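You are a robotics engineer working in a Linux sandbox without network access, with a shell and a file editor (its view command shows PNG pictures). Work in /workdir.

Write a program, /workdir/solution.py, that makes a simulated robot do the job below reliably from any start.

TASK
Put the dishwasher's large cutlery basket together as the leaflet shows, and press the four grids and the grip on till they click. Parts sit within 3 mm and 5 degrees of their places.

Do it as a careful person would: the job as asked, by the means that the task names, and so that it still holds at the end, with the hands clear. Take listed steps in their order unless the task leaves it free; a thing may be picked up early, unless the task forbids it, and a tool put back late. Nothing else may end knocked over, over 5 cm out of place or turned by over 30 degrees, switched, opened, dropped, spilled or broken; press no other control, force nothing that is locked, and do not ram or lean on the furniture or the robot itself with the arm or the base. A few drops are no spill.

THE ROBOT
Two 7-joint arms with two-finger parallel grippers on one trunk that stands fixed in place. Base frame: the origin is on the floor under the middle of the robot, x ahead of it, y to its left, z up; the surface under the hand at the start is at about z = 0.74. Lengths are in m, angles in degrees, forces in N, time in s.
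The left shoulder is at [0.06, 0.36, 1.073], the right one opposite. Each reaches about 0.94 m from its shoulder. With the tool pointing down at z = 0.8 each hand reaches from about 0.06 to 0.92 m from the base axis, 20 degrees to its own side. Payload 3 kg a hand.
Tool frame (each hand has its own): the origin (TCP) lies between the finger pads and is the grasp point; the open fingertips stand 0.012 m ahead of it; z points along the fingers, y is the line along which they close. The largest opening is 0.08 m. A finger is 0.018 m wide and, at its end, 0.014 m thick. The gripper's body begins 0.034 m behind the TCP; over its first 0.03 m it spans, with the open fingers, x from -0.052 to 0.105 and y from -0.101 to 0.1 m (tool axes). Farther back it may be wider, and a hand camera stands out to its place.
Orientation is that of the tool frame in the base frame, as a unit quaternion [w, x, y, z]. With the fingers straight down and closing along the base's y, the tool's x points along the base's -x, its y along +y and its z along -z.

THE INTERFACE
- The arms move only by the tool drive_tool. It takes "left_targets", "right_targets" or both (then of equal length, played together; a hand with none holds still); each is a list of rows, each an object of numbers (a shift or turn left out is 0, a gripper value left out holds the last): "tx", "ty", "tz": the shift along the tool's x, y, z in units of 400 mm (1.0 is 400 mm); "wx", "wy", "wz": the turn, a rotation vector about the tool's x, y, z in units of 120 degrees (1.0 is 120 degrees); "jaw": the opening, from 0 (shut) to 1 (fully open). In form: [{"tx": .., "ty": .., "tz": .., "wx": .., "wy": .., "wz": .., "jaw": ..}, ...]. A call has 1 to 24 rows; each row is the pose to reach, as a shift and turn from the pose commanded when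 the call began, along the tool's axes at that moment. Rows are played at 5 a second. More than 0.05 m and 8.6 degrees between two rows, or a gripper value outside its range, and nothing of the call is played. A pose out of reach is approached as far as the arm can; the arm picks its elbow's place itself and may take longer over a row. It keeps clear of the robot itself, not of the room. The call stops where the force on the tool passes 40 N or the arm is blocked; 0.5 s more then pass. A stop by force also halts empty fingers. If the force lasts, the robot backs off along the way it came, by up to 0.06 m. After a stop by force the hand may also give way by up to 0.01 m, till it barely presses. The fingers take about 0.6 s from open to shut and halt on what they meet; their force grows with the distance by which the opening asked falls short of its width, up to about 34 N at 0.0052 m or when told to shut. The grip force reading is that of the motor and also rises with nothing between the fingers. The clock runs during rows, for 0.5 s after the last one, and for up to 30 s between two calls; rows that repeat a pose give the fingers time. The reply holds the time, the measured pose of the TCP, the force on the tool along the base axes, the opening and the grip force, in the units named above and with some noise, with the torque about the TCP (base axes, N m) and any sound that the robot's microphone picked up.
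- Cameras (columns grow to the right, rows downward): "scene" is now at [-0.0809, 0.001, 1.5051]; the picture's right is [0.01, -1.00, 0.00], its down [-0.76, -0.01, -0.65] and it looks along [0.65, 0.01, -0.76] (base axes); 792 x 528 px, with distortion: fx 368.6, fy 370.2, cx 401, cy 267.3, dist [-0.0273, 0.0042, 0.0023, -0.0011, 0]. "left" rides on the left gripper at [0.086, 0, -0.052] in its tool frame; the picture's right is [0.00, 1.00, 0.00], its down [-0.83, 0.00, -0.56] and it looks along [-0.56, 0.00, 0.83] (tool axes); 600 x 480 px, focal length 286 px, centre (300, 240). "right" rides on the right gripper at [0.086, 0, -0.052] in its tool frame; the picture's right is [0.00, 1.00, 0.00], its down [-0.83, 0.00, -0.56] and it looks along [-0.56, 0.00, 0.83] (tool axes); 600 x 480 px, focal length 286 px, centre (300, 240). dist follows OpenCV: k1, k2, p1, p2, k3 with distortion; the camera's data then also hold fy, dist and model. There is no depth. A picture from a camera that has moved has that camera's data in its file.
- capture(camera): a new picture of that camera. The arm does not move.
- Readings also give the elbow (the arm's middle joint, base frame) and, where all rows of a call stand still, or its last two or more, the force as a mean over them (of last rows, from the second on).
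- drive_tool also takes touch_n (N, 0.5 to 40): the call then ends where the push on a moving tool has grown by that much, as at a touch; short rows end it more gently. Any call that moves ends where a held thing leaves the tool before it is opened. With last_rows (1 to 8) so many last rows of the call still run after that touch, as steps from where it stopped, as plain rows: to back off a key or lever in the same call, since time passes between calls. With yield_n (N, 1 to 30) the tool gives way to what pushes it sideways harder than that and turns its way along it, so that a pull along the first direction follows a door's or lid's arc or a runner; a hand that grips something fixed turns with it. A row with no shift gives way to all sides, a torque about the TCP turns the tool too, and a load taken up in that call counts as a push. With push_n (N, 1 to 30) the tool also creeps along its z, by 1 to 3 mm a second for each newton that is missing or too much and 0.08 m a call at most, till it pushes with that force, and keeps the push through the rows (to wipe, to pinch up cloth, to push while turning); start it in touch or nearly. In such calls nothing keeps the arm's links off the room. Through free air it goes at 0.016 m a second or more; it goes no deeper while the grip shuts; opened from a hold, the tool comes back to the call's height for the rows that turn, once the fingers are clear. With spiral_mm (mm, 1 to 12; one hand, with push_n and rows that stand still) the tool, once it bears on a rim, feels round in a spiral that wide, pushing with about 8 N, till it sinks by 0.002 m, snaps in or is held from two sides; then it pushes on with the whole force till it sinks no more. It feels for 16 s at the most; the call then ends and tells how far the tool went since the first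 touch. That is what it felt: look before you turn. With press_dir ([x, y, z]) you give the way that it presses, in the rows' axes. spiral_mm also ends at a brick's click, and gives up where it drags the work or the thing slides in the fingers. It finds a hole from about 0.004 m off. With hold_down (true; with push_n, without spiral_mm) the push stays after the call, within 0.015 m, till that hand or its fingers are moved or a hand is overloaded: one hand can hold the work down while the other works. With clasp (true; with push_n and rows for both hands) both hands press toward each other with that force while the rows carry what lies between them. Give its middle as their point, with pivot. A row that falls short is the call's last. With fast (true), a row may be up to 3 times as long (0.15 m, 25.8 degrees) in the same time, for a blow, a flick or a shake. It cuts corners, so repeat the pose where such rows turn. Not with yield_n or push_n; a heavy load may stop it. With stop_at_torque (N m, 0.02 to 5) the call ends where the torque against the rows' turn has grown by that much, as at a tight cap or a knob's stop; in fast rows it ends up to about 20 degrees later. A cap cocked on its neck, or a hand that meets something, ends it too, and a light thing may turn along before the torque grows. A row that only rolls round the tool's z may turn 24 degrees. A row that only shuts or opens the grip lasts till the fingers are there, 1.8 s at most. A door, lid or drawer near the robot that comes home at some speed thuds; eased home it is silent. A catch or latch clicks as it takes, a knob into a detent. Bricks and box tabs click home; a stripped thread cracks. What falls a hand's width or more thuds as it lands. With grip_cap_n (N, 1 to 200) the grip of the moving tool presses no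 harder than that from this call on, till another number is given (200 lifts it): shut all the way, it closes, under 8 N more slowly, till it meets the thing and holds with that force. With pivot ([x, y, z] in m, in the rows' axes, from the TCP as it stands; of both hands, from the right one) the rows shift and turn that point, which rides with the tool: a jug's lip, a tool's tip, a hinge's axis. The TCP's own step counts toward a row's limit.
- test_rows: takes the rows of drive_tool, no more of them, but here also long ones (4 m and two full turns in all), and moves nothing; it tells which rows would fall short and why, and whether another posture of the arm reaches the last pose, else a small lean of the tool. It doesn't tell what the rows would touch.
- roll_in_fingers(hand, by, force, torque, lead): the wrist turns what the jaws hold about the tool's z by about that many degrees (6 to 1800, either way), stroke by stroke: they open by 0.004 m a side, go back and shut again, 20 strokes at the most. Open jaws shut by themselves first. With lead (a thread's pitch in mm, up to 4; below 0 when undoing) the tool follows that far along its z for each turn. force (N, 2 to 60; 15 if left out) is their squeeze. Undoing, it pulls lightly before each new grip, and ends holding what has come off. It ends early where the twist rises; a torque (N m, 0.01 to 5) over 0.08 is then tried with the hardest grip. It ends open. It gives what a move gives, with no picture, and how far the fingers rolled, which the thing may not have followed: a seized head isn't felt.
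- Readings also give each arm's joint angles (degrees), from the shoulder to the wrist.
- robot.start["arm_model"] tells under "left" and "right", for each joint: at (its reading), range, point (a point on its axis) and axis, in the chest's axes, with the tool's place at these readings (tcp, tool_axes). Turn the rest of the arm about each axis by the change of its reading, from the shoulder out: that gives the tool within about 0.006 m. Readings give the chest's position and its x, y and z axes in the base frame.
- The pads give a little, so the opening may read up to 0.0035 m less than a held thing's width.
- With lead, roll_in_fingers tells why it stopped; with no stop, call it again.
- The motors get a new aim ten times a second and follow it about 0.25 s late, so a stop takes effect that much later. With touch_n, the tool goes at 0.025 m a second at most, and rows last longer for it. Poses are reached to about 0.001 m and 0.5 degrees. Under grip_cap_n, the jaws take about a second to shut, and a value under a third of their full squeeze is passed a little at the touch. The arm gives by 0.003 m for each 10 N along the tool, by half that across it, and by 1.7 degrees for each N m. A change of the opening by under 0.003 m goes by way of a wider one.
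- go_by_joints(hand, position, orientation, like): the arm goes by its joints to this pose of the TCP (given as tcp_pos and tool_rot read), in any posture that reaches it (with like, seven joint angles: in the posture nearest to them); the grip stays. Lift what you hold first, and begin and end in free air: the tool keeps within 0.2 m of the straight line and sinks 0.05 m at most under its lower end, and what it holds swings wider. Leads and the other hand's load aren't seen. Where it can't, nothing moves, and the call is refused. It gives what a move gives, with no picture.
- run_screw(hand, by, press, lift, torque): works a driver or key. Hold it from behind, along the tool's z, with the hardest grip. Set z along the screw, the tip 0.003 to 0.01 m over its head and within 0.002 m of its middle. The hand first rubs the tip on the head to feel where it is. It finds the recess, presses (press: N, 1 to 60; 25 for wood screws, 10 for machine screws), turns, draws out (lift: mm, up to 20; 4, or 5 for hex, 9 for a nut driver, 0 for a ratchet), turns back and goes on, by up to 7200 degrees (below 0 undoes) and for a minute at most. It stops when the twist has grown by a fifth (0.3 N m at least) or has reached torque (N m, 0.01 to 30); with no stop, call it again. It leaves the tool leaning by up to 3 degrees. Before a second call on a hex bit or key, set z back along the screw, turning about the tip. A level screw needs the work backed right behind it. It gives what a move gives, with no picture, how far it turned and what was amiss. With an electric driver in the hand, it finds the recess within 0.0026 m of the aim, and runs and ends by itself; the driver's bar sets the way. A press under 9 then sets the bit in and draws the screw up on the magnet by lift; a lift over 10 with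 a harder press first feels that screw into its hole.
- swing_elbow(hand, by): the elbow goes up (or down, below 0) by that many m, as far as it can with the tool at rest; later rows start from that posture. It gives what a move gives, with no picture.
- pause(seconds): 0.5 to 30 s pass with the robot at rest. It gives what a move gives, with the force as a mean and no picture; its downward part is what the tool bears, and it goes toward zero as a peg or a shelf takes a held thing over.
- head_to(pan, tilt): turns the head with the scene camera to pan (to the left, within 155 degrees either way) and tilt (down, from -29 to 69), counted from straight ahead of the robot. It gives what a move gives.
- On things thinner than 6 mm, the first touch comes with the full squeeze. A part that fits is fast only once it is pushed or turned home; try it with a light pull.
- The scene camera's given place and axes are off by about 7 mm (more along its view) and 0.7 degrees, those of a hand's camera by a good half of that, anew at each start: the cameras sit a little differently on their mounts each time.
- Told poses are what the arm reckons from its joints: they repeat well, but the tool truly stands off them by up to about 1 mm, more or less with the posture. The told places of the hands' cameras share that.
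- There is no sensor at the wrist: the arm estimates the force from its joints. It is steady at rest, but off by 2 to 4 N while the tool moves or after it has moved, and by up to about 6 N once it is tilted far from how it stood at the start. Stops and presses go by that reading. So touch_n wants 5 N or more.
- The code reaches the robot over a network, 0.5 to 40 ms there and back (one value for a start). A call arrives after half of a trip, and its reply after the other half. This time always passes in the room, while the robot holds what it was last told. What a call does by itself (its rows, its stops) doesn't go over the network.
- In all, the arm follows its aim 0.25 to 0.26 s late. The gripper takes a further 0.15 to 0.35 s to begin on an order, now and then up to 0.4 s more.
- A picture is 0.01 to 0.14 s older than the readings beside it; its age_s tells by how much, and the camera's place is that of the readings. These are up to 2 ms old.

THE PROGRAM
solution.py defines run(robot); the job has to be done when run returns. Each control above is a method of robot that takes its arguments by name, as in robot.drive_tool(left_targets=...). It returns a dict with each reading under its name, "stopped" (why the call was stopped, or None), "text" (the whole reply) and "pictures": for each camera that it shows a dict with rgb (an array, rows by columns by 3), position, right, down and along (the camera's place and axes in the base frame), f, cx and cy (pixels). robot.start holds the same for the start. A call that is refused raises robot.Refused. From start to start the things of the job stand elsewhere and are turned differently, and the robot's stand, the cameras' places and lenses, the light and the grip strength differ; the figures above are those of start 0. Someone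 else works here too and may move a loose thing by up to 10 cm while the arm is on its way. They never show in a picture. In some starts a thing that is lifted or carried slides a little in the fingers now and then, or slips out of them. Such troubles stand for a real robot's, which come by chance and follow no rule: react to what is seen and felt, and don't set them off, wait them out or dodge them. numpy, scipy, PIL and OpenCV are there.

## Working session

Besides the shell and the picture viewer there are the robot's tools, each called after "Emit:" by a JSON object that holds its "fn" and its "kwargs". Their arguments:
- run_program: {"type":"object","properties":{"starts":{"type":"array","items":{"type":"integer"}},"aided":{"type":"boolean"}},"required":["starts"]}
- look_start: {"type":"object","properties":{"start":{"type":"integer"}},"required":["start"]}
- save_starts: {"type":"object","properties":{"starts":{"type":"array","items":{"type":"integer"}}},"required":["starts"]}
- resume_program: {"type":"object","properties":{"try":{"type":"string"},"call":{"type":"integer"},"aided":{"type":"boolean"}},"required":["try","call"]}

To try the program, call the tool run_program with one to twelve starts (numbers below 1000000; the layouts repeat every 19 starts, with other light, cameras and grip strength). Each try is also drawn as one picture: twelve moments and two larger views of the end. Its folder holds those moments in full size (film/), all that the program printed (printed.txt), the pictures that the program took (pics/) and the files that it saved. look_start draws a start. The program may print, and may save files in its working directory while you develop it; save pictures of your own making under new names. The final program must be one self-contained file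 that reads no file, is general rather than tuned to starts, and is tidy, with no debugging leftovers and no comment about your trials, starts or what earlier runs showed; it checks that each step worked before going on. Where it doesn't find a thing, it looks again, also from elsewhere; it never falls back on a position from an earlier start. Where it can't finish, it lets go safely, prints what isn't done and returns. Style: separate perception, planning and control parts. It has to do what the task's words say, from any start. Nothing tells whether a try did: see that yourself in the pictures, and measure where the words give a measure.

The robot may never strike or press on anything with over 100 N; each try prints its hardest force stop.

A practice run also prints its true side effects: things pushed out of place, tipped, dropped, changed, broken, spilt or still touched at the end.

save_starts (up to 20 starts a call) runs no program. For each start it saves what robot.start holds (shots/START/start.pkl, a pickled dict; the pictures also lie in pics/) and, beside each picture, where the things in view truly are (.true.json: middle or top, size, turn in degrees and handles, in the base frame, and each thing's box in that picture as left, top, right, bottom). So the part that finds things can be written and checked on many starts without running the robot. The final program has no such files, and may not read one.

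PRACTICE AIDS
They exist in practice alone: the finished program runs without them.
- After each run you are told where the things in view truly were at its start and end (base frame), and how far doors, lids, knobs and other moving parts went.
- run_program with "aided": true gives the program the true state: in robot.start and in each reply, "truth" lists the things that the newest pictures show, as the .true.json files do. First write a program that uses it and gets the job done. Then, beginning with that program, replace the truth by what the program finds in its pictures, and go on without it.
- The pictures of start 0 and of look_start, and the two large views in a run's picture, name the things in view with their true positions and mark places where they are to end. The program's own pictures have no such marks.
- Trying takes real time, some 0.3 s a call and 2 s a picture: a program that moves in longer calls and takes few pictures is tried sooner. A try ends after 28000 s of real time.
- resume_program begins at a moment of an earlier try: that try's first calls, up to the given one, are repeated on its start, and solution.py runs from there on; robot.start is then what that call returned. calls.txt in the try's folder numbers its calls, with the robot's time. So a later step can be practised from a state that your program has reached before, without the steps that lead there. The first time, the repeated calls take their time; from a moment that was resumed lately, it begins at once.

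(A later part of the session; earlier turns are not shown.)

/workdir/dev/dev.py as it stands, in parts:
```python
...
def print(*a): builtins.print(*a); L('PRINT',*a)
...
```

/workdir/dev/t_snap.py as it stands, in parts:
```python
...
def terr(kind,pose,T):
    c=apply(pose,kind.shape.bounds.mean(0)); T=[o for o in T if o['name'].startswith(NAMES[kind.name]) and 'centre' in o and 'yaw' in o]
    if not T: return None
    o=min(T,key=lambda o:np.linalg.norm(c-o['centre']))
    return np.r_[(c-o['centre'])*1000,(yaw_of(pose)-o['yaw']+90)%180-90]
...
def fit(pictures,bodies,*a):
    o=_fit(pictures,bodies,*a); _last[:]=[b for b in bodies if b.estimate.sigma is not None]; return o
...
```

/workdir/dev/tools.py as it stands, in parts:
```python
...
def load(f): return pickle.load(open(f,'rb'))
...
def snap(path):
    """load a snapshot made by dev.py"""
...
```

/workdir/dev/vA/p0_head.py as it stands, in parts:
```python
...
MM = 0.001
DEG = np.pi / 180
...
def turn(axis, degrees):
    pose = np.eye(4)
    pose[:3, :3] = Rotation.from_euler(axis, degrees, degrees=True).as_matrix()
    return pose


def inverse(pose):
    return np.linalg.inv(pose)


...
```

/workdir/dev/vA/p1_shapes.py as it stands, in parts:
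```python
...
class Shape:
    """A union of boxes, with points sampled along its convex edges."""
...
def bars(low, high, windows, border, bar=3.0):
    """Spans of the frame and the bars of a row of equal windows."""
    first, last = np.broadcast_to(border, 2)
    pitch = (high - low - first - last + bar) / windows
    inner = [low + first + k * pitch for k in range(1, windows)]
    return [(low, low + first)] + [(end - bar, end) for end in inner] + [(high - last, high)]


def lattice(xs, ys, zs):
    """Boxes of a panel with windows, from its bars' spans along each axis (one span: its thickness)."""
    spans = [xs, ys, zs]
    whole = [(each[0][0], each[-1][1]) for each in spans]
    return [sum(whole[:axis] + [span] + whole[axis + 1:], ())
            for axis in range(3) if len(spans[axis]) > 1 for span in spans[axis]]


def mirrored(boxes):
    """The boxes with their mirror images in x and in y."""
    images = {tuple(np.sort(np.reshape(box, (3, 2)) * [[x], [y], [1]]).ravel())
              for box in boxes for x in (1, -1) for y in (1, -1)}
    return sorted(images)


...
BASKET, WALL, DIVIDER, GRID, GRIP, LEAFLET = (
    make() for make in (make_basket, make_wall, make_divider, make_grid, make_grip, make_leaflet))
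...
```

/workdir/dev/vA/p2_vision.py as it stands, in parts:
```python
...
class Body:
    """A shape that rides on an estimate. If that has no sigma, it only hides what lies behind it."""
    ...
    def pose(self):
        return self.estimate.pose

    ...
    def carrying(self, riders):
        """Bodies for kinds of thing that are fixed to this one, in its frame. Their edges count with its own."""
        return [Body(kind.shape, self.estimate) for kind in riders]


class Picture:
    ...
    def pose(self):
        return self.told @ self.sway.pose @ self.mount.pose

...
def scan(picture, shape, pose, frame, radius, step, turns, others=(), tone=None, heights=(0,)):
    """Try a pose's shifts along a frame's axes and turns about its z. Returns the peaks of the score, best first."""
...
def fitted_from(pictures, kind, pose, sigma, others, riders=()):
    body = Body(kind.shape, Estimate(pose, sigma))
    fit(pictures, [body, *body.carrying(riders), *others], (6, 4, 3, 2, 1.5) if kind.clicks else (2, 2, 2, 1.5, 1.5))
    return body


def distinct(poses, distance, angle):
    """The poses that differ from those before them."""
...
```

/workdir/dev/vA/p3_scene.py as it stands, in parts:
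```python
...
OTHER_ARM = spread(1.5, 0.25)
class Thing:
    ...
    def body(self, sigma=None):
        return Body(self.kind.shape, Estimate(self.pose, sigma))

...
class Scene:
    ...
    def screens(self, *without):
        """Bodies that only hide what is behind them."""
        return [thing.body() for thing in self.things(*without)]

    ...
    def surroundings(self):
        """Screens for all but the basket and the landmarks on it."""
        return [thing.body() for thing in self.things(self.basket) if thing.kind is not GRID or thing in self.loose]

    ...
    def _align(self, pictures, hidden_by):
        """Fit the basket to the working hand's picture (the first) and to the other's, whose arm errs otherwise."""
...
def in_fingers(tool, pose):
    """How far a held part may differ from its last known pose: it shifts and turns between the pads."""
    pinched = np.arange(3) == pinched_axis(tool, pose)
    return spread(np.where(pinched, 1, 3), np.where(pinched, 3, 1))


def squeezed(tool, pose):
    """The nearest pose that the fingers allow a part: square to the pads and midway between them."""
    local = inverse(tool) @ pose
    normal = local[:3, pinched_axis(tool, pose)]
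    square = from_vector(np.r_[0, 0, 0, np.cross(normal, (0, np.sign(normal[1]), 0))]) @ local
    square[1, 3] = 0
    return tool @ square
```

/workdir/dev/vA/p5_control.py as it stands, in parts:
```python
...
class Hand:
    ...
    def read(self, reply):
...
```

View /workdir/pics/a.png

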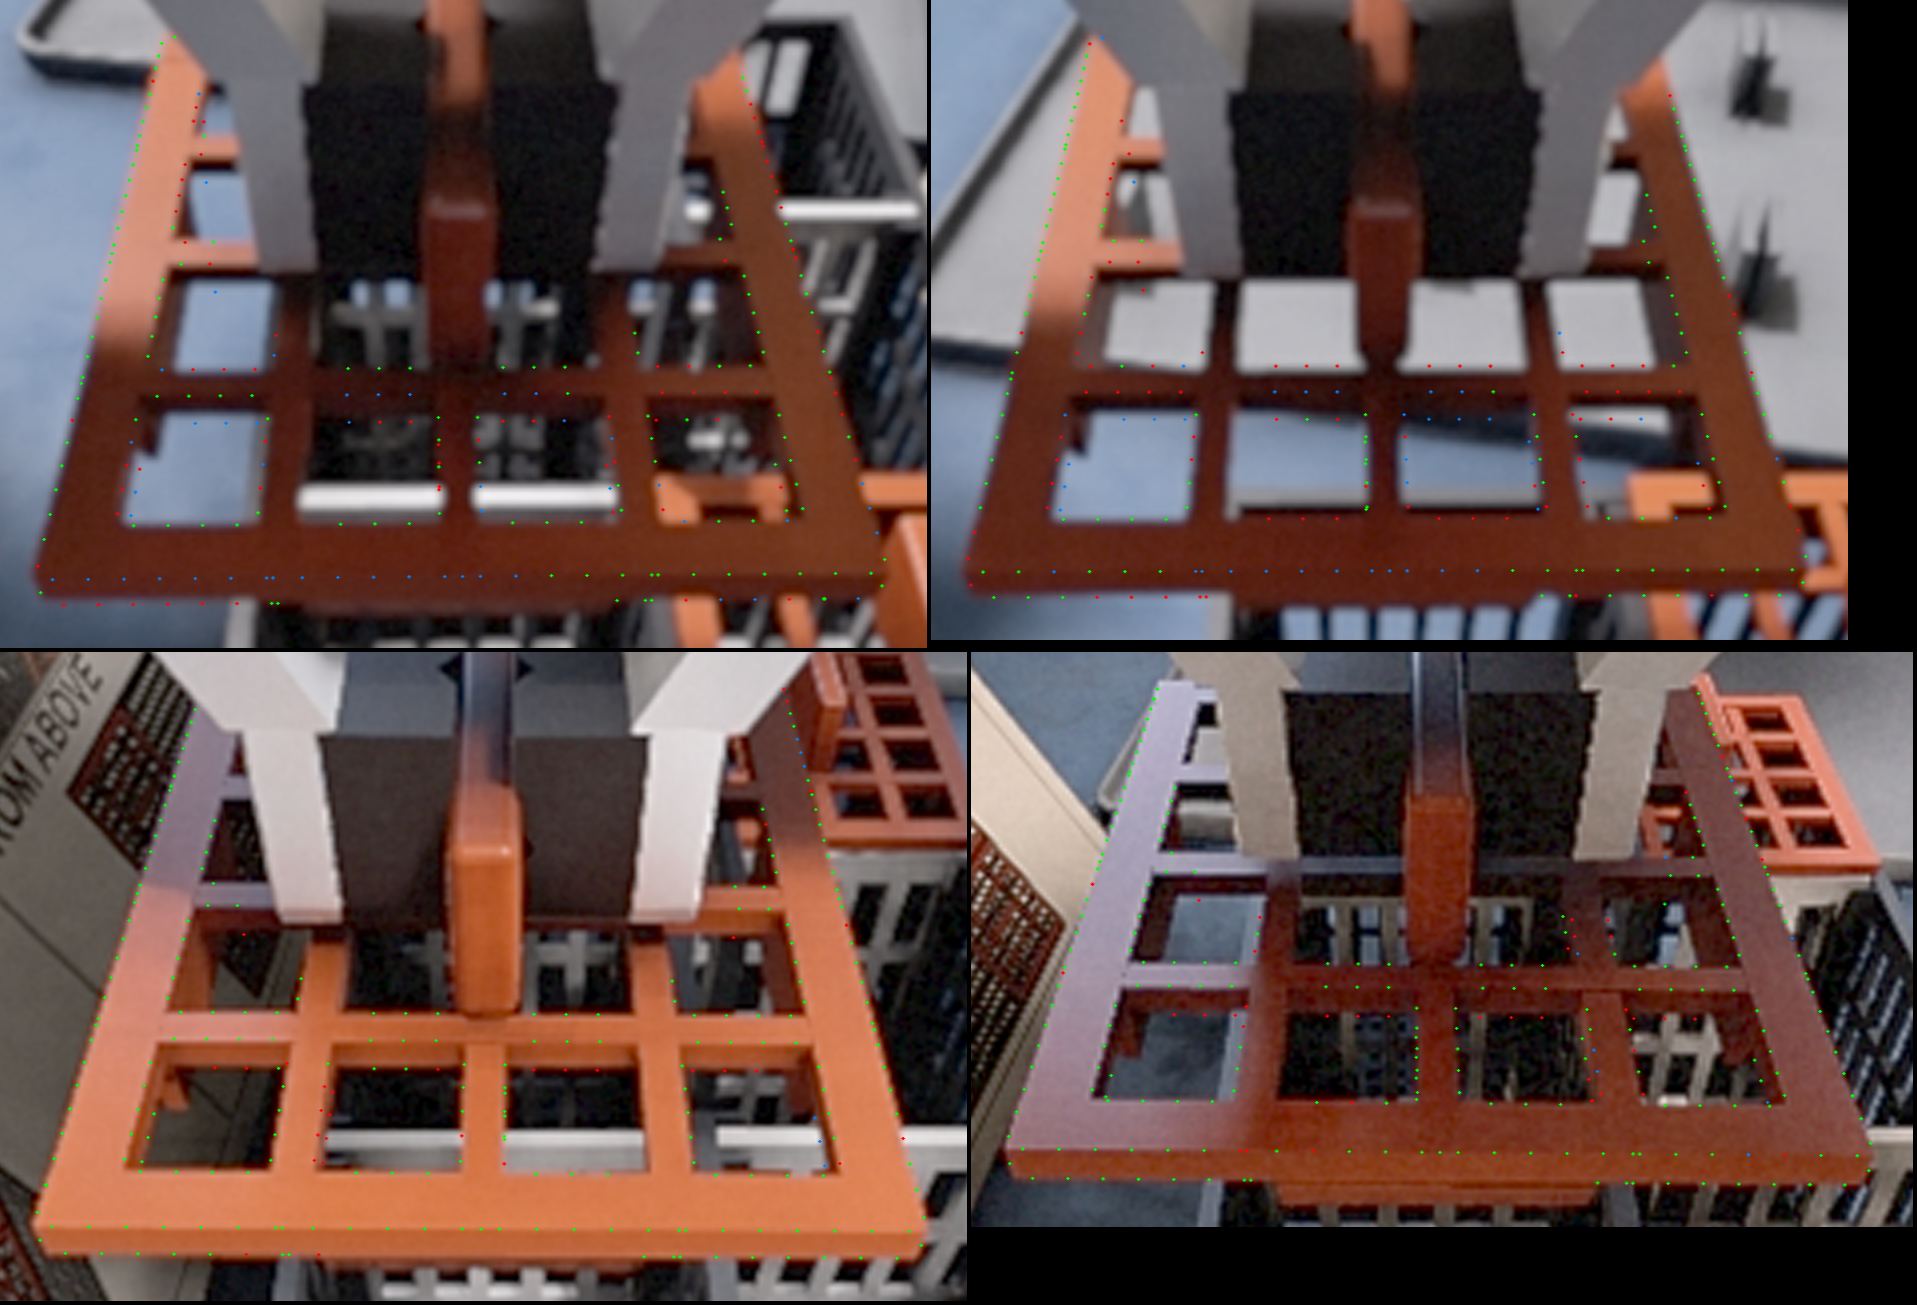

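```bash
cd /workdir/dev; cat > t_var.py <<'EOF'
# held-grid variants on logged gauges: python3 t_var.py OUT RUNGLOB...
import copy
exec(open('/workdir/dev/tools.py').read())
exec(open('/workdir/dev/t_snap.py').read().split("tools.py').read())\n")[1].split("_fit=fit")[0])
plate = lattice(bars(-37, 37, 4, 5, 3.1), bars(-30.5, 30.5, 4, 5, 3.1), [(8, 11)])
rest = [(-15, 15, -2.5, 2.5, 11, 25)]+mirrored([(31.5, 34, -12, 12, 0, 8), (-15.5, 15.5, 25.5, 28, 0, 8)])
SH={'top':GRID.shape,'low':Shape(plate,"orange",2.5,rest,lowest=7.9,top=10.9)}
def lp(picture,kind,pose,others,radius,angle,frame,heights,tone):
    count = int(np.ceil(angle * DEG * np.linalg.norm(np.ptp(kind.hull.bounds, axis=0)) / (5 * MM)))
    peaks = scan(picture, kind.shape, pose, frame, radius, 1.25 * MM, np.linspace(-angle, angle, 2 * count + 1), others, tone, heights)
    return distinct([found for _, found in peaks[:20]], 3 * MM, 3)
def tr(pictures,kind,pose,sigma,others,frame,heights,tones):
    starts,bodies=[pose],[]
    for radius,angle in ((7.5*MM,4),(20*MM,20)):
        for picture in pictures:
            for tone in tones: starts+=lp(picture,kind,pose,others,radius,angle,frame,heights if angle==4 else (0,),tone)[:3]
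        starts=distinct(starts,MM if len(heights)==1 else .7*MM,1)
        bodies+=[fitted_from(pictures,kind,s,sigma,others) for s in starts[len(bodies):]]
    return max(bodies,key=lambda b:b.merit*(1.05 if b is bodies[0] else 1))
VAR={'A':('top',(0,),['orange']),'B':('low',(0,),['orange']),'C':('low',np.array([-.8,0,.8])*MM,['orange']),'D':('low',np.array([-.8,0,.8])*MM,[None]),'E':('top',np.array([-.8,0,.8])*MM,['orange'])}
res={}
for run in sys.argv[2:]:
    for f in sorted(glob.glob('/workdir/runs/%s/s*_gauge.pkl'%run)):
        _,S,pics,part,tool=snap(f); n=os.path.basename(f)[1:4]; d=os.path.dirname(f)
        if not part.kind.clicks or not os.path.exists(d+'/truth%s.pkl'%n): continue
        T=load(d+'/truth%s.pkl'%n); GRID.shape=SH['top']; t=time.time()
        b0=S._align(pics,[part.body()]); s='%s %s n=%d %.0fs'%(os.path.basename(d),n,len(S.fitted),time.time()-t)
        if b0 is None: print(s,'NO BASKET',flush=True); res[d,n]=None; continue
        s+=' %.2f/%d'%(b0.support,b0.count); sw=[p.sway.pose for p in pics]; out={}
        for name,(sh,hs,tones) in VAR.items():
            if part.kind is GRIP and name in 'BC': continue
            GRID.shape=SH[sh]
            for p,w in zip(pics,sw): p.sway.pose=w; p.sway.sigma=None
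            basket=Body(b0.shape,copy.copy(b0.estimate))
            held=tr(pics,part.kind,part.pose,in_fingers(tool,part.pose),S.screens(),tool@turn('x',90),hs,tones)
            held.estimate.prior=squeezed(tool,held.pose)
            for p in pics[1:]: p.sway.sigma=OTHER_ARM
            fit(pics,[basket,held,*basket.carrying(S.landmarks),*S.surroundings()],(3,2,2,1.5))
            eb=terr(BASKET,basket.pose,T); e=terr(part.kind,held.pose,T)
            if e is None or eb is None: continue
            e=e-eb; e[:3]=held.pose[:3,:3].T@e[:3]
            out[name]=(e,held.support,held.count,inverse(basket.pose)@held.pose,eb); s+=' | %s %.2f %4.1f %4.1f'%(name,held.support,e[0],e[1])
        res[d,n]=(part.kind.name,out); print(s,flush=True)
        pickle.dump(res,open(sys.argv[1],'wb'))
EOF
export OMP_NUM_THREADS=1 OPENBLAS_NUM_THREADS=1
nohup python3 t_var.py /tmp/v1.pkl '038_*' '030_*' '023_start[56]*' > /tmp/v1.txt 2>&1 &
nohup python3 t_var.py /tmp/v2.pkl '023_start7*' '016_*' > /tmp/v2.txt 2>&1 &
sleep 560; cat /tmp/v1.txt /tmp/v2.txt
```

```text
038_start124 209 n=5 3s 0.68/773 | A 0.63  1.9 -0.1 | B 0.59  1.8 -0.1 | C 0.59  1.8 -0.1 | D 0.59  1.8 -0.1 | E 0.63  1.9 -0.1
038_start124 233 n=6 14s 0.66/660 | A 0.69  0.5 -0.2 | B 0.41 -1.2 -1.1 | C 0.64  0.6 -0.1 | D 0.63  0.6 -0.1 | E 0.66  0.6 -0.1
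038_start124 257 n=7 14s 0.72/921 | A 0.74 -1.3 -0.0 | B 0.70 -1.2  0.0 | C 0.70 -1.2  0.0 | D 0.70 -1.2  0.0 | E 0.74 -1.3 -0.0
038_start124 281 n=8 10s 0.57/505 | A 0.58 -1.2 -0.2 | B 0.51  0.8 -0.3 | C 0.50  0.6 -0.1 | D 0.54  0.5 -0.2 | E 0.58 -1.2 -0.2
038_start124 290 n=8 10s 0.59/496 | A 0.58 -1.0  0.4 | B 0.53  1.2  0.3 | C 0.53  1.2  0.3 | D 0.53  1.2  0.3 | E 0.59 -1.1  0.4
038_start124 302 n=8 11s 0.58/477 | A 0.52  0.7 -0.2 | B 0.48 -2.5 -0.4 | C 0.41  0.5 -0.3 | D 0.45  0.7 -0.2 | E 0.51  0.7 -0.2
038_start124 314 n=8 13s 0.58/511 | A 0.53  3.6  0.3 | B 0.50  0.6  0.3 | C 0.50  0.6  0.3 | D 0.50  0.5  0.2 | E 0.47 -1.8  0.2
038_start124 326 n=8 13s 0.59/551 | A 0.56 -1.6  0.2 | B 0.54  0.4  0.2 | C 0.53  0.4  0.2 | D 0.54  0.4  0.2 | E 0.61 -1.6  0.2
038_start124 335 n=8 3s 0.62/563 | A 0.59 -0.0 -0.2 | B 0.52 -0.1 -0.2 | C 0.52 -0.1 -0.2 | D 0.52 -0.1 -0.2 | E 0.58 -0.0 -0.2
038_start124 344 n=8 11s 0.58/522 | A 0.46 -1.1  0.0 | B 0.49  1.0  0.1 | C 0.51  1.1  0.0 | D 0.50  1.1  0.1 | E 0.52  1.0 -0.0
038_start124 362 n=8 12s 0.60/532 | A 0.50  1.1  0.3 | B 0.44  1.4  0.3 | C 0.44  1.4  0.3 | D 0.44  1.4  0.3 | E 0.50  1.1  0.3
038_start124 374 n=8 12s 0.55/555 | A 0.60  0.5 -0.2 | B 0.55  0.3 -0.1 | C 0.55  0.3 -0.1 | D 0.55  0.3 -0.1 | E 0.60  0.5 -0.2
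038_start124 386 n=8 10s 0.58/506 | A 0.61  0.7  0.3 | B 0.57  0.5  0.4 | C 0.57  0.5  0.4 | D 0.57  0.5  0.4 | E 0.61  0.7  0.3
038_start124 398 n=8 11s 0.56/475 | A 0.49  3.1 -0.3 | B 0.44  0.2 -0.4 | C 0.44  0.2 -0.4 | D 0.46  0.3 -0.3 | E 0.44  0.0 -0.3
038_start124 407 n=8 12s 0.60/528 | A 0.51  0.5  0.4 | B 0.49  0.6  0.5 | C 0.49  0.6  0.5 | D 0.46  0.6  0.4 | E 0.49  0.5  0.4
038_start124 414 n=8 10s 0.61/386 | A 0.74  0.1  0.0 | B 0.65  0.0  0.1 | C 0.65  0.0  0.1 | D 0.64  0.0  0.1 | E 0.74  0.1  0.0
038_start124 439 n=9 3s 0.71/1192 | A 0.84 -0.7 -0.5 | D 0.84 -0.7 -0.5 | E 0.84 -0.7 -0.5
038_start126 224 n=5 11s 0.75/781 | A 0.78  0.1  0.4 | B 0.58  0.2  0.4 | C 0.58  0.2  0.4 | D 0.58  0.2  0.4 | E 0.78  0.1  0.4
038_start126 249 n=6 4s 0.82/1462 | A 0.62  1.0  0.1 | B 0.61  1.1 -0.6 | C 0.61  1.1 -0.6 | D 0.61  1.1 -0.6 | E 0.61  1.0  0.2
038_start126 290 n=7 3s 0.84/1147 | A 0.75  0.5 -1.0 | B 0.73  0.4 -1.0 | C 0.75  0.4 -1.0 | D 0.75  0.4 -1.0 | E 0.75  0.5 -1.0
038_start126 333 n=8 3s 0.71/905 | A 0.79 -0.6 -0.1 | B 0.69 -0.4  0.1 | C 0.70 -0.4  0.1 | D 0.69 -0.4  0.1 | E 0.79 -0.6 -0.1
038_start126 377 n=9 13s 0.75/1345 | A 0.84  0.2  0.3 | D 0.84  0.2  0.3 | E 0.84  0.2  0.3
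030_start118 205 n=5 17s 0.69/726 | A 0.77  0.1  0.0 | B 0.75  0.1  0.0 | C 0.75  0.1  0.0 | D 0.75  0.1  0.0 | E 0.77  0.1  0.0
030_start118 227 n=6 17s 0.70/710 | A 0.77  1.0 -0.1 | B 0.74  0.9 -0.1 | C 0.74  0.9 -0.1 | D 0.74  0.9 -0.1 | E 0.77  1.0 -0.1
030_start118 252 n=7 3s 0.74/1002 | A 0.70  0.0  0.3 | B 0.58  0.0  0.3 | C 0.58  0.0  0.3 | D 0.58  0.0  0.3 | E 0.70  0.0  0.3
030_start118 283 n=8 3s 0.72/891 | A 0.76  1.1  0.1 | B 0.70  1.0  0.1 | C 0.68  1.0  0.1 | D 0.69  1.0  0.1 | E 0.76  1.1  0.1
030_start118 308 n=9 12s 0.70/1183 | A 0.74  0.7 -0.0 | D 0.73  0.7  0.0 | E 0.74  0.7 -0.0
030_start75 195 n=5 2s 0.79/748 | A 0.76  0.3 -0.5 | B 0.67  0.3 -0.5 | C 0.67  0.3 -0.5 | D 0.67  0.3 -0.5 | E 0.76  0.3 -0.5
030_start75 218 n=6 3s 0.81/1052 | A 0.72 -0.2  0.3 | B 0.70 -0.1  0.4 | C 0.69 -0.1  0.4 | D 0.69 -0.1  0.4 | E 0.72 -0.2  0.3
030_start75 244 n=7 2s 0.75/661 | A 0.76 -0.3  1.1 | B 0.70 -0.2  1.1 | C 0.71 -0.2  1.1 | D 0.70 -0.2  1.1 | E 0.76 -0.3  1.1
030_start75 266 n=8 3s 0.74/925 | A 0.79  0.6 -1.4 | B 0.72  0.6 -1.4 | C 0.72  0.6 -1.4 | D 0.73  0.6 -1.4 | E 0.79  0.6 -1.4
030_start75 302 n=9 3s 0.78/1323 | A 0.91 -0.1 -0.1 | D 0.91 -0.1 -0.1 | E 0.91 -0.1 -0.1
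030_start80 201 n=5 3s 0.76/797 | A 0.78 -0.7 -0.1 | B 0.78 -0.7 -0.2 | C 0.78 -0.7 -0.2 | D 0.78 -0.7 -0.2 | E 0.78 -0.7 -0.1
030_start80 223 n=6 16s 0.76/784 | A 0.71  0.1  0.5 | B 0.71  0.1  0.5 | C 0.71  0.1  0.5 | D 0.71  0.1  0.5 | E 0.71  0.1  0.5
030_start80 247 n=7 3s 0.79/1067 | A 0.70 -0.2  0.3 | B 0.76 -0.2  0.3 | C 0.76 -0.2  0.3 | D 0.76 -0.2  0.3 | E 0.70 -0.2  0.3
030_start80 278 n=8 3s 0.78/984 | A 0.77 -0.5  0.2 | B 0.72 -0.5  0.2 | C 0.73 -0.5  0.2 | D 0.73 -0.5  0.2 | E 0.77 -0.5  0.2
030_start80 303 n=9 3s 0.78/1329 | A 0.78 -0.3  0.0 | D 0.78 -0.3  0.0 | E 0.78 -0.3  0.0
030_start94 197 n=5 3s 0.80/755 | A 0.72 -0.0 -0.3 | B 0.70  0.0 -0.4 | C 0.70  0.0 -0.4 | D 0.70  0.0 -0.4 | E 0.72 -0.0 -0.3
030_start94 220 n=6 3s 0.76/962 | A 0.73 -0.2 -0.4 | B 0.70 -0.1 -0.4 | C 0.70 -0.1 -0.4 | D 0.70 -0.1 -0.4 | E 0.73 -0.2 -0.4
030_start94 246 n=7 2s 0.74/613 | A 0.66 -0.2 -0.4 | B 0.68 -0.1 -0.3 | C 0.68 -0.1 -0.3 | D 0.68 -0.1 -0.3 | E 0.66 -0.2 -0.4
030_start94 268 n=8 3s 0.69/792 | A 0.72  0.4  0.5 | B 0.71  0.3  0.4 | C 0.70  0.3  0.4 | D 0.71  0.3  0.4 | E 0.72  0.4  0.5
030_start94 307 n=9 3s 0.74/1267 | A 0.77  0.5  0.1 | D 0.79  0.5  0.1 | E 0.79  0.5  0.1
023_start57 191 n=5 2s 0.86/812 | A 0.78  1.4 -0.2 | B 0.73  1.3 -0.2 | C 0.73  1.3 -0.2 | D 0.73  1.3 -0.2 | E 0.78  1.4 -0.2
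023_start57 215 n=6 3s 0.81/1017 | A 0.80 -0.6  0.1 | B 0.79 -0.5  0.1 | C 0.79 -0.5  0.1 | D 0.79 -0.5  0.1 | E 0.80 -0.6  0.1
023_start57 240 n=7 2s 0.86/619 | A 0.85  0.2 -0.3 | B 0.80  0.3 -0.3 | C 0.80  0.3 -0.3 | D 0.81  0.3 -0.3 | E 0.86  0.2 -0.3
023_start57 262 n=8 3s 0.78/1028 | A 0.82  0.2  0.4 | B 0.83  0.2  0.4 | C 0.83  0.2  0.4 | D 0.83  0.2  0.4 | E 0.82  0.2  0.4
023_start57 287 n=9 3s 0.84/1482 | A 0.85  1.2  0.4 | D 0.85  1.2  0.4 | E 0.85  1.2  0.4
023_start58 191 n=5 2s 0.83/764 | A 0.66 -0.5 -0.1 | B 0.66 -0.6 -0.1 | C 0.66 -0.6 -0.1 | D 0.67 -0.6 -0.1 | E 0.66 -0.5 -0.1
023_start58 215 n=6 2s 0.85/792 | A 0.83  0.8 -0.2 | B 0.87  0.7 -0.2 | C 0.87  0.7 -0.2 | D 0.87  0.7 -0.2 | E 0.83  0.8 -0.2
023_start58 238 n=7 3s 0.79/1086 | A 0.78  0.2 -0.5 | B 0.76  0.2 -0.5 | C 0.76  0.2 -0.5 | D 0.76  0.2 -0.5 | E 0.78  0.2 -0.5
023_start58 264 n=8 3s 0.80/935 | A 0.72 -0.6  0.7 | B 0.66 -0.7  0.7 | C 0.66 -0.7  0.7 | D 0.66 -0.7  0.7 | E 0.72 -0.6  0.7
023_start58 310 n=9 3s 0.80/1341 | A 0.81  0.6 -0.1 | D 0.81  0.6 -0.1 | E 0.81  0.6 -0.1
023_start71 192 n=5 3s 0.85/954 | A 0.87  0.1  0.4 | B 0.85  0.2  0.4 | C 0.85  0.2  0.4 | D 0.85  0.2  0.4 | E 0.87  0.1  0.4
023_start71 214 n=6 2s 0.87/922 | A 0.86 -0.1  0.5 | B 0.87 -0.2  0.5 | C 0.87 -0.2  0.5 | D 0.87 -0.2  0.5 | E 0.86 -0.1  0.5
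023_start71 254 n=7 3s 0.81/1090 | A 0.83  0.0 -0.6 | B 0.78 -0.1 -0.6 | C 0.78 -0.1 -0.6 | D 0.78 -0.1 -0.6 | E 0.83  0.0 -0.6
023_start71 294 n=8 3s 0.84/1031 | A 0.88  0.5  0.1 | B 0.80  0.5  0.1 | C 0.80  0.5  0.1 | D 0.80  0.5  0.1 | E 0.88  0.5  0.1
023_start71 319 n=9 13s 0.78/1165 | A 0.82  0.2  1.0 | D 0.82  0.2  1.0 | E 0.82  0.2  1.0
023_start72 202 n=5 3s 0.80/864 | A 0.85  1.1 -0.5 | B 0.76  1.2 -0.5 | C 0.76  1.2 -0.5 | D 0.76  1.2 -0.5 | E 0.85  1.1 -0.5
023_start72 226 n=6 2s 0.81/836 | A 0.78  0.2  0.1 | B 0.77  0.1  0.1 | C 0.77  0.1  0.1 | D 0.77  0.1  0.1 | E 0.78  0.2  0.1
023_start72 268 n=7 3s 0.79/960 | A 0.91  0.5  0.0 | B 0.86  0.4  0.0 | C 0.86  0.4  0.0 | D 0.86  0.4  0.0 | E 0.92  0.5  0.0
023_start72 300 n=8 3s 0.80/1313 | A 0.77  0.2 -0.4 | B 0.76  0.0 -0.4 | C 0.76  0.0 -0.4 | D 0.76  0.0 -0.4 | E 0.78  0.2 -0.3
023_start72 327 n=9 3s 0.76/1328 | A 0.86 -0.5 -0.6 | D 0.86 -0.5 -0.6 | E 0.86 -0.5 -0.6
023_start73 191 n=5 3s 0.84/905 | A 0.86 -0.5  0.6 | B 0.78 -0.5  0.5 | C 0.78 -0.5  0.5 | D 0.78 -0.5  0.5 | E 0.86 -0.5  0.6
023_start73 215 n=6 3s 0.83/854 | A 0.82  0.8  0.1 | B 0.74  0.9  0.1 | C 0.74  0.9  0.1 | D 0.74  0.9  0.1 | E 0.82  0.8  0.1
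023_start73 237 n=7 3s 0.76/806 | A 0.89  0.1  0.2 | B 0.84  0.1  0.2 | C 0.84  0.1  0.2 | D 0.84  0.1  0.2 | E 0.88  0.1  0.2
023_start73 262 n=8 16s 0.67/608 | A 0.85 -0.3  0.5 | B 0.79 -0.2  0.5 | C 0.79 -0.2  0.5 | D 0.79 -0.3  0.5 | E 0.85 -0.3  0.5
023_start73 287 n=9 3s 0.80/1394 | A 0.80  0.1 -0.0 | D 0.81  0.1 -0.0 | E 0.80  0.1 -0.0
023_start75 192 n=5 2s 0.80/750 | A 0.72  0.4 -0.8 | B 0.67  0.4 -0.9 | C 0.67  0.4 -0.9 | D 0.67  0.4 -0.9 | E 0.72  0.4 -0.8
023_start75 215 n=6 3s 0.79/1017 | A 0.71 -0.6 -0.4 | B 0.64 -0.6 -0.4 | C 0.64 -0.6 -0.4 | D 0.64 -0.6 -0.4 | E 0.71 -0.6 -0.4
023_start75 241 n=7 14s 0.73/642 | A 0.72 -0.3 -0.4 | B 0.69 -0.2 -0.4 | C 0.69 -0.2 -0.4 | D 0.69 -0.2 -0.4 | E 0.72 -0.3 -0.4
023_start75 282 n=8 3s 0.73/877 | A 0.63 -1.2 -0.8 | B 0.64  0.1 -1.0 | C 0.64  0.1 -1.0 | D 0.64  0.1 -1.0 | E 0.63 -1.2 -0.8
023_start75 317 n=9 3s 0.78/1361 | A 0.83 -0.7  0.4 | D 0.84 -0.3  0.4 | E 0.82 -0.7  0.4
016_start41 191 n=5 2s 0.79/744 | A 0.74  1.0 -0.3 | B 0.64  0.9 -0.2 | C 0.64  0.9 -0.2 | D 0.63  0.9 -0.3 | E 0.74  1.0 -0.3
016_start41 213 n=6 3s 0.76/970 | A 0.70  0.5 -0.4 | B 0.62  0.5 -0.4 | C 0.62  0.5 -0.4 | D 0.62  0.5 -0.4 | E 0.70  0.5 -0.4
016_start41 237 n=7 3s 0.72/498 | A 0.82 -0.2  1.0 | B 0.75 -0.1  0.9 | C 0.75 -0.1  0.9 | D 0.75 -0.1  0.9 | E 0.82 -0.2  1.0
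016_start41 274 n=8 15s 0.68/735 | A 0.76 -0.4  0.0 | B 0.68 -0.5 -0.0 | C 0.68 -0.5 -0.0 | D 0.68 -0.5 -0.0 | E 0.75 -0.4  0.1
016_start41 299 n=9 3s 0.76/1267 | A 0.86  1.3  0.1 | D 0.82  1.4  0.2 | E 0.86  1.3  0.1
016_start43 191 n=5 2s 0.81/756 | A 0.79  0.7  0.4 | B 0.75  0.7  0.4 | C 0.74  0.7  0.4 | D 0.74  0.7  0.4 | E 0.79  0.7  0.4
016_start43 230 n=6 3s 0.82/1040 | A 0.79 -0.1  0.8 | B 0.76 -0.0  0.8 | C 0.76 -0.0  0.8 | D 0.76 -0.0  0.8 | E 0.79 -0.1  0.8
016_start43 255 n=7 3s 0.82/653 | A 0.89  0.9 -0.2 | B 0.89  0.9 -0.2 | C 0.89  0.9 -0.2 | D 0.89  0.9 -0.2 | E 0.89  0.9 -0.2
016_start43 277 n=8 3s 0.78/915 | A 0.79 -0.3 -0.3 | B 0.86 -0.3 -0.4 | C 0.86 -0.3 -0.4 | D 0.86 -0.3 -0.4 | E 0.79 -0.3 -0.3
016_start43 302 n=9 3s 0.77/1299 | A 0.84 -0.7 -0.8 | D 0.82 -0.8 -0.7 | E 0.83 -0.8 -0.5
016_start44 201 n=5 3s 0.79/895 | A 0.88 -0.1 -0.2 | B 0.78 -0.1 -0.2 | C 0.78 -0.1 -0.2 | D 0.78 -0.1 -0.2 | E 0.88 -0.1 -0.2
016_start44 225 n=6 3s 0.77/834 | A 0.82  0.3 -0.2 | B 0.76  0.4 -0.2 | C 0.79  0.4 -0.2 | D 0.79  0.4 -0.2 | E 0.82  0.3 -0.2
016_start44 231 n=6 3s 0.80/877 | A 0.85 -0.4 -0.9 | B 0.71 -0.4 -0.9 | C 0.71 -0.4 -0.9 | D 0.71 -0.4 -0.9 | E 0.85 -0.4 -0.9
016_start44 255 n=7 3s 0.77/811 | A 0.80  0.0 -0.2 | B 0.76  0.0 -0.2 | C 0.76  0.0 -0.2 | D 0.76  0.0 -0.2 | E 0.80  0.0 -0.2
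016_start44 279 n=8 12s 0.66/563 | A 0.88 -0.5 -0.4 | B 0.79 -0.5 -0.4 | C 0.79 -0.5 -0.4 | D 0.79 -0.5 -0.4 | E 0.88 -0.5 -0.4
016_start44 304 n=9 3s 0.76/1350 | A 0.68  0.1  0.1 | D 0.78  0.5  0.3 | E 0.68  0.1  0.1
016_start45 206 n=5 3s 0.82/868 | A 0.80  0.4 -0.6 | B 0.77  0.4 -0.6 | C 0.77  0.4 -0.6 | D 0.77  0.4 -0.6 | E 0.80  0.4 -0.6
016_start45 230 n=6 3s 0.84/879 | A 0.88  0.2 -0.4 | B 0.79  0.1 -0.4 | C 0.79  0.1 -0.4 | D 0.79  0.1 -0.4 | E 0.88  0.2 -0.4
016_start45 252 n=7 3s 0.75/778 | A 0.85  0.6 -0.2 | B 0.77  0.6 -0.2 | C 0.77  0.6 -0.2 | D 0.77  0.6 -0.2 | E 0.85  0.6 -0.2
016_start45 276 n=8 13s 0.75/680 | A 0.88 -0.0  0.8 | B 0.81 -0.0  0.8 | C 0.81 -0.0  0.8 | D 0.81 -0.0  0.8 | E 0.88 -0.0  0.8
016_start45 301 n=9 3s 0.80/1406 | A 0.93 -0.4 -0.2 | D 0.92 -0.4 -0.2 | E 0.93 -0.4 -0.2
016_start46 200 n=5 3s 0.78/776 | A 0.67  0.3  0.1 | B 0.71  0.4  0.0 | C 0.71  0.4  0.0 | D 0.71  0.4  0.0 | E 0.67  0.3  0.1
016_start46 223 n=6 3s 0.74/761 | A 0.71  2.4 -0.6 | B 0.73 -0.0 -0.7 | C 0.73 -0.0 -0.7 | D 0.73 -0.0 -0.7 | E 0.63 -6.4 -0.7
016_start46 247 n=7 3s 0.74/1222 | A 0.70  1.0  1.1 | B 0.65  1.0  1.2 | C 0.65  1.0  1.2 | D 0.65  1.0  1.2 | E 0.70  1.0  1.1
016_start46 393 n=8 12s 0.70/628 | A 0.66 -0.9  0.7 | B 0.60 -0.9  0.7 | C 0.61 -0.9  0.7 | D 0.60 -0.9  0.7 | E 0.66 -0.9  0.6
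016_start46 421 n=9 14s 0.74/1316 | A 0.80  0.2 -0.0 | D 0.76  0.2 -0.0 | E 0.77  0.2 -0.1
016_start47 197 n=5 3s 0.80/817 | A 0.81 -0.3  0.0 | B 0.81 -0.3  0.0 | C 0.81 -0.3  0.0 | D 0.81 -0.3  0.0 | E 0.81 -0.3  0.0
016_start47 223 n=6 3s 0.78/985 | A 0.81  0.6 -1.0 | B 0.78  0.5 -1.0 | C 0.78  0.5 -1.0 | D 0.78  0.5 -1.0 | E 0.80  0.6 -1.0
016_start47 262 n=7 11s 0.80/555 | A 0.90  0.2  0.2 | B 0.83  0.2  0.2 | C 0.83  0.2  0.2 | D 0.83  0.2  0.2 | E 0.90  0.2  0.2
016_start47 284 n=8 3s 0.79/869 | A 0.88 -0.2  0.6 | B 0.83 -0.2  0.6 | C 0.83 -0.2  0.6 | D 0.83 -0.2  0.6 | E 0.88 -0.2  0.6
016_start47 311 n=9 3s 0.78/1322 | A 0.86  0.0  0.3 | D 0.86  0.0  0.3 | E 0.86  0.0  0.3
016_start49 192 n=5 3s 0.85/865 | A 0.84 -0.3  0.2 | B 0.73 -0.2  0.1 | C 0.73 -0.2  0.1 | D 0.74 -0.2  0.1 | E 0.84 -0.3  0.2
016_start49 214 n=6 3s 0.80/1041 | A 0.80  0.0  0.4 | B 0.76 -0.1  0.4 | C 0.76 -0.1  0.4 | D 0.76 -0.1  0.4 | E 0.80  0.0  0.4
016_start49 240 n=7 3s 0.80/1072 | A 0.77  0.2 -0.2 | B 0.73  0.2 -0.2 | C 0.73  0.2 -0.2 | D 0.73  0.2 -0.2 | E 0.77  0.2 -0.2
016_start49 264 n=8 3s 0.76/846 | A 0.81 -0.1 -1.0 | B 0.80 -0.3 -1.0 | C 0.80 -0.3 -1.0 | D 0.80 -0.3 -1.0 | E 0.81 -0.1 -1.0
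016_start49 289 n=9 3s 0.83/1461 | A 0.79  0.3 -0.7 | D 0.79  0.3 -0.7 | E 0.79  0.3 -0.7
016_start50 226 n=5 11s 0.67/697 | A 0.82  0.6 -0.6 | B 0.68  0.6 -0.5 | C 0.68  0.6 -0.5 | D 0.68  0.6 -0.5 | E 0.83  0.6 -0.6
016_start50 251 n=6 4s 0.81/1427 | A 0.54 -1.9  1.0 | B 0.38  0.0 -1.7 | C 0.56  1.0 -0.7 | D 0.56  1.0 -0.7 | E 0.61  1.0 -0.4
016_start50 292 n=7 14s 0.74/1049 | A 0.86  0.6 -0.4 | B 0.65  0.5 -0.4 | C 0.66  0.5 -0.4 | D 0.65  0.5 -0.4 | E 0.86  0.6 -0.4
016_start51 196 n=5 3s 0.83/815 | A 0.83  0.1 -0.1 | B 0.79  0.1 -0.1 | C 0.79  0.1 -0.1 | D 0.79  0.1 -0.1 | E 0.83  0.1 -0.1
016_start51 223 n=6 2s 0.89/811 | A 0.81  0.4 -0.2 | B 0.78  0.5 -0.2 | C 0.77  0.5 -0.2 | D 0.78  0.5 -0.2 | E 0.80  0.4 -0.2
016_start51 248 n=7 3s 0.86/637 | A 0.86 -0.4 -0.8 | B 0.88 -0.5 -0.8 | C 0.88 -0.5 -0.8 | D 0.88 -0.5 -0.8 | E 0.86 -0.4 -0.8
016_start51 270 n=8 3s 0.83/1022 | A 0.75 -0.5 -0.7 | B 0.73 -0.5 -0.6 | C 0.72 -0.5 -0.5 | D 0.73 -0.5 -0.6 | E 0.74 -0.5 -0.7
016_start51 295 n=9 3s 0.82/1486 | A 0.87  0.8 -0.5 | D 0.87  0.9 -0.8 | E 0.88  0.8 -0.8
```

```bash
cd /workdir/dev; while pgrep -f t_var.py >/dev/null; do sleep 5; done; cat > t_varsum.py <<'EOF'
import pickle,sys,numpy as np
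R={}
for f in sys.argv[1:]: R.update(pickle.load(open(f,'rb')))
print(len(R),'no basket',[k for k,v in R.items() if v is None])
for kind in ('grid','grip'):
    names=sorted({n for v in R.values() if v and v[0]==kind for n in v[1]})
    for n in names:
        V=[v[1][n] for v in R.values() if v and v[0]==kind and n in v[1]]
        E=np.array([x[0] for x in V]); s=np.array([x[1] for x in V])
        print(kind,n,len(V),'rms',np.sqrt((E**2).mean(0)).round(2),'max',abs(E).max(0).round(1),'n>1.5',(abs(E[:,:2])>1.5).any(1).sum(),'support min',np.sort(s)[:4].round(2),'mean %.2f'%s.mean())
EOF
python3 t_varsum.py /tmp/v1.pkl /tmp/v2.pkl
```

```text
163 no basket []
grid A 133 rms [0.77 0.5  1.24 0.42] max [3.6 1.4 2.1 1.1] n>1.5 6 support min [0.46 0.49 0.5  0.51] mean 0.76
grid B 133 rms [0.59 0.54 1.21 0.4 ] max [2.5 1.7 3.1 1.1] n>1.5 3 support min [0.38 0.41 0.44 0.44] mean 0.71
grid C 133 rms [0.55 0.51 1.17 0.4 ] max [1.8 1.4 1.9 1. ] n>1.5 1 support min [0.41 0.44 0.44 0.49] mean 0.71
grid D 133 rms [0.56 0.51 1.17 0.4 ] max [1.8 1.4 1.9 1. ] n>1.5 1 support min [0.44 0.45 0.46 0.46] mean 0.71
grid E 133 rms [0.83 0.5  1.24 0.41] max [6.4 1.4 2.  1.1] n>1.5 4 support min [0.44 0.47 0.49 0.5 ] mean 0.76
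grip A 30 rms [0.56 0.41 0.7  0.45] max [1.3 1.  1.8 1.1] n>1.5 0 support min [0.68 0.74 0.74 0.76] mean 0.82
grip D 30 rms [0.56 0.42 0.74 0.53] max [1.4 1.  1.9 1.3] n>1.5 0 support min [0.61 0.73 0.74 0.76] mean 0.82
grip E 30 rms [0.56 0.4  0.7  0.51] max [1.3 1.  1.8 1.5] n>1.5 0 support min [0.68 0.74 0.74 0.77] mean 0.82
```

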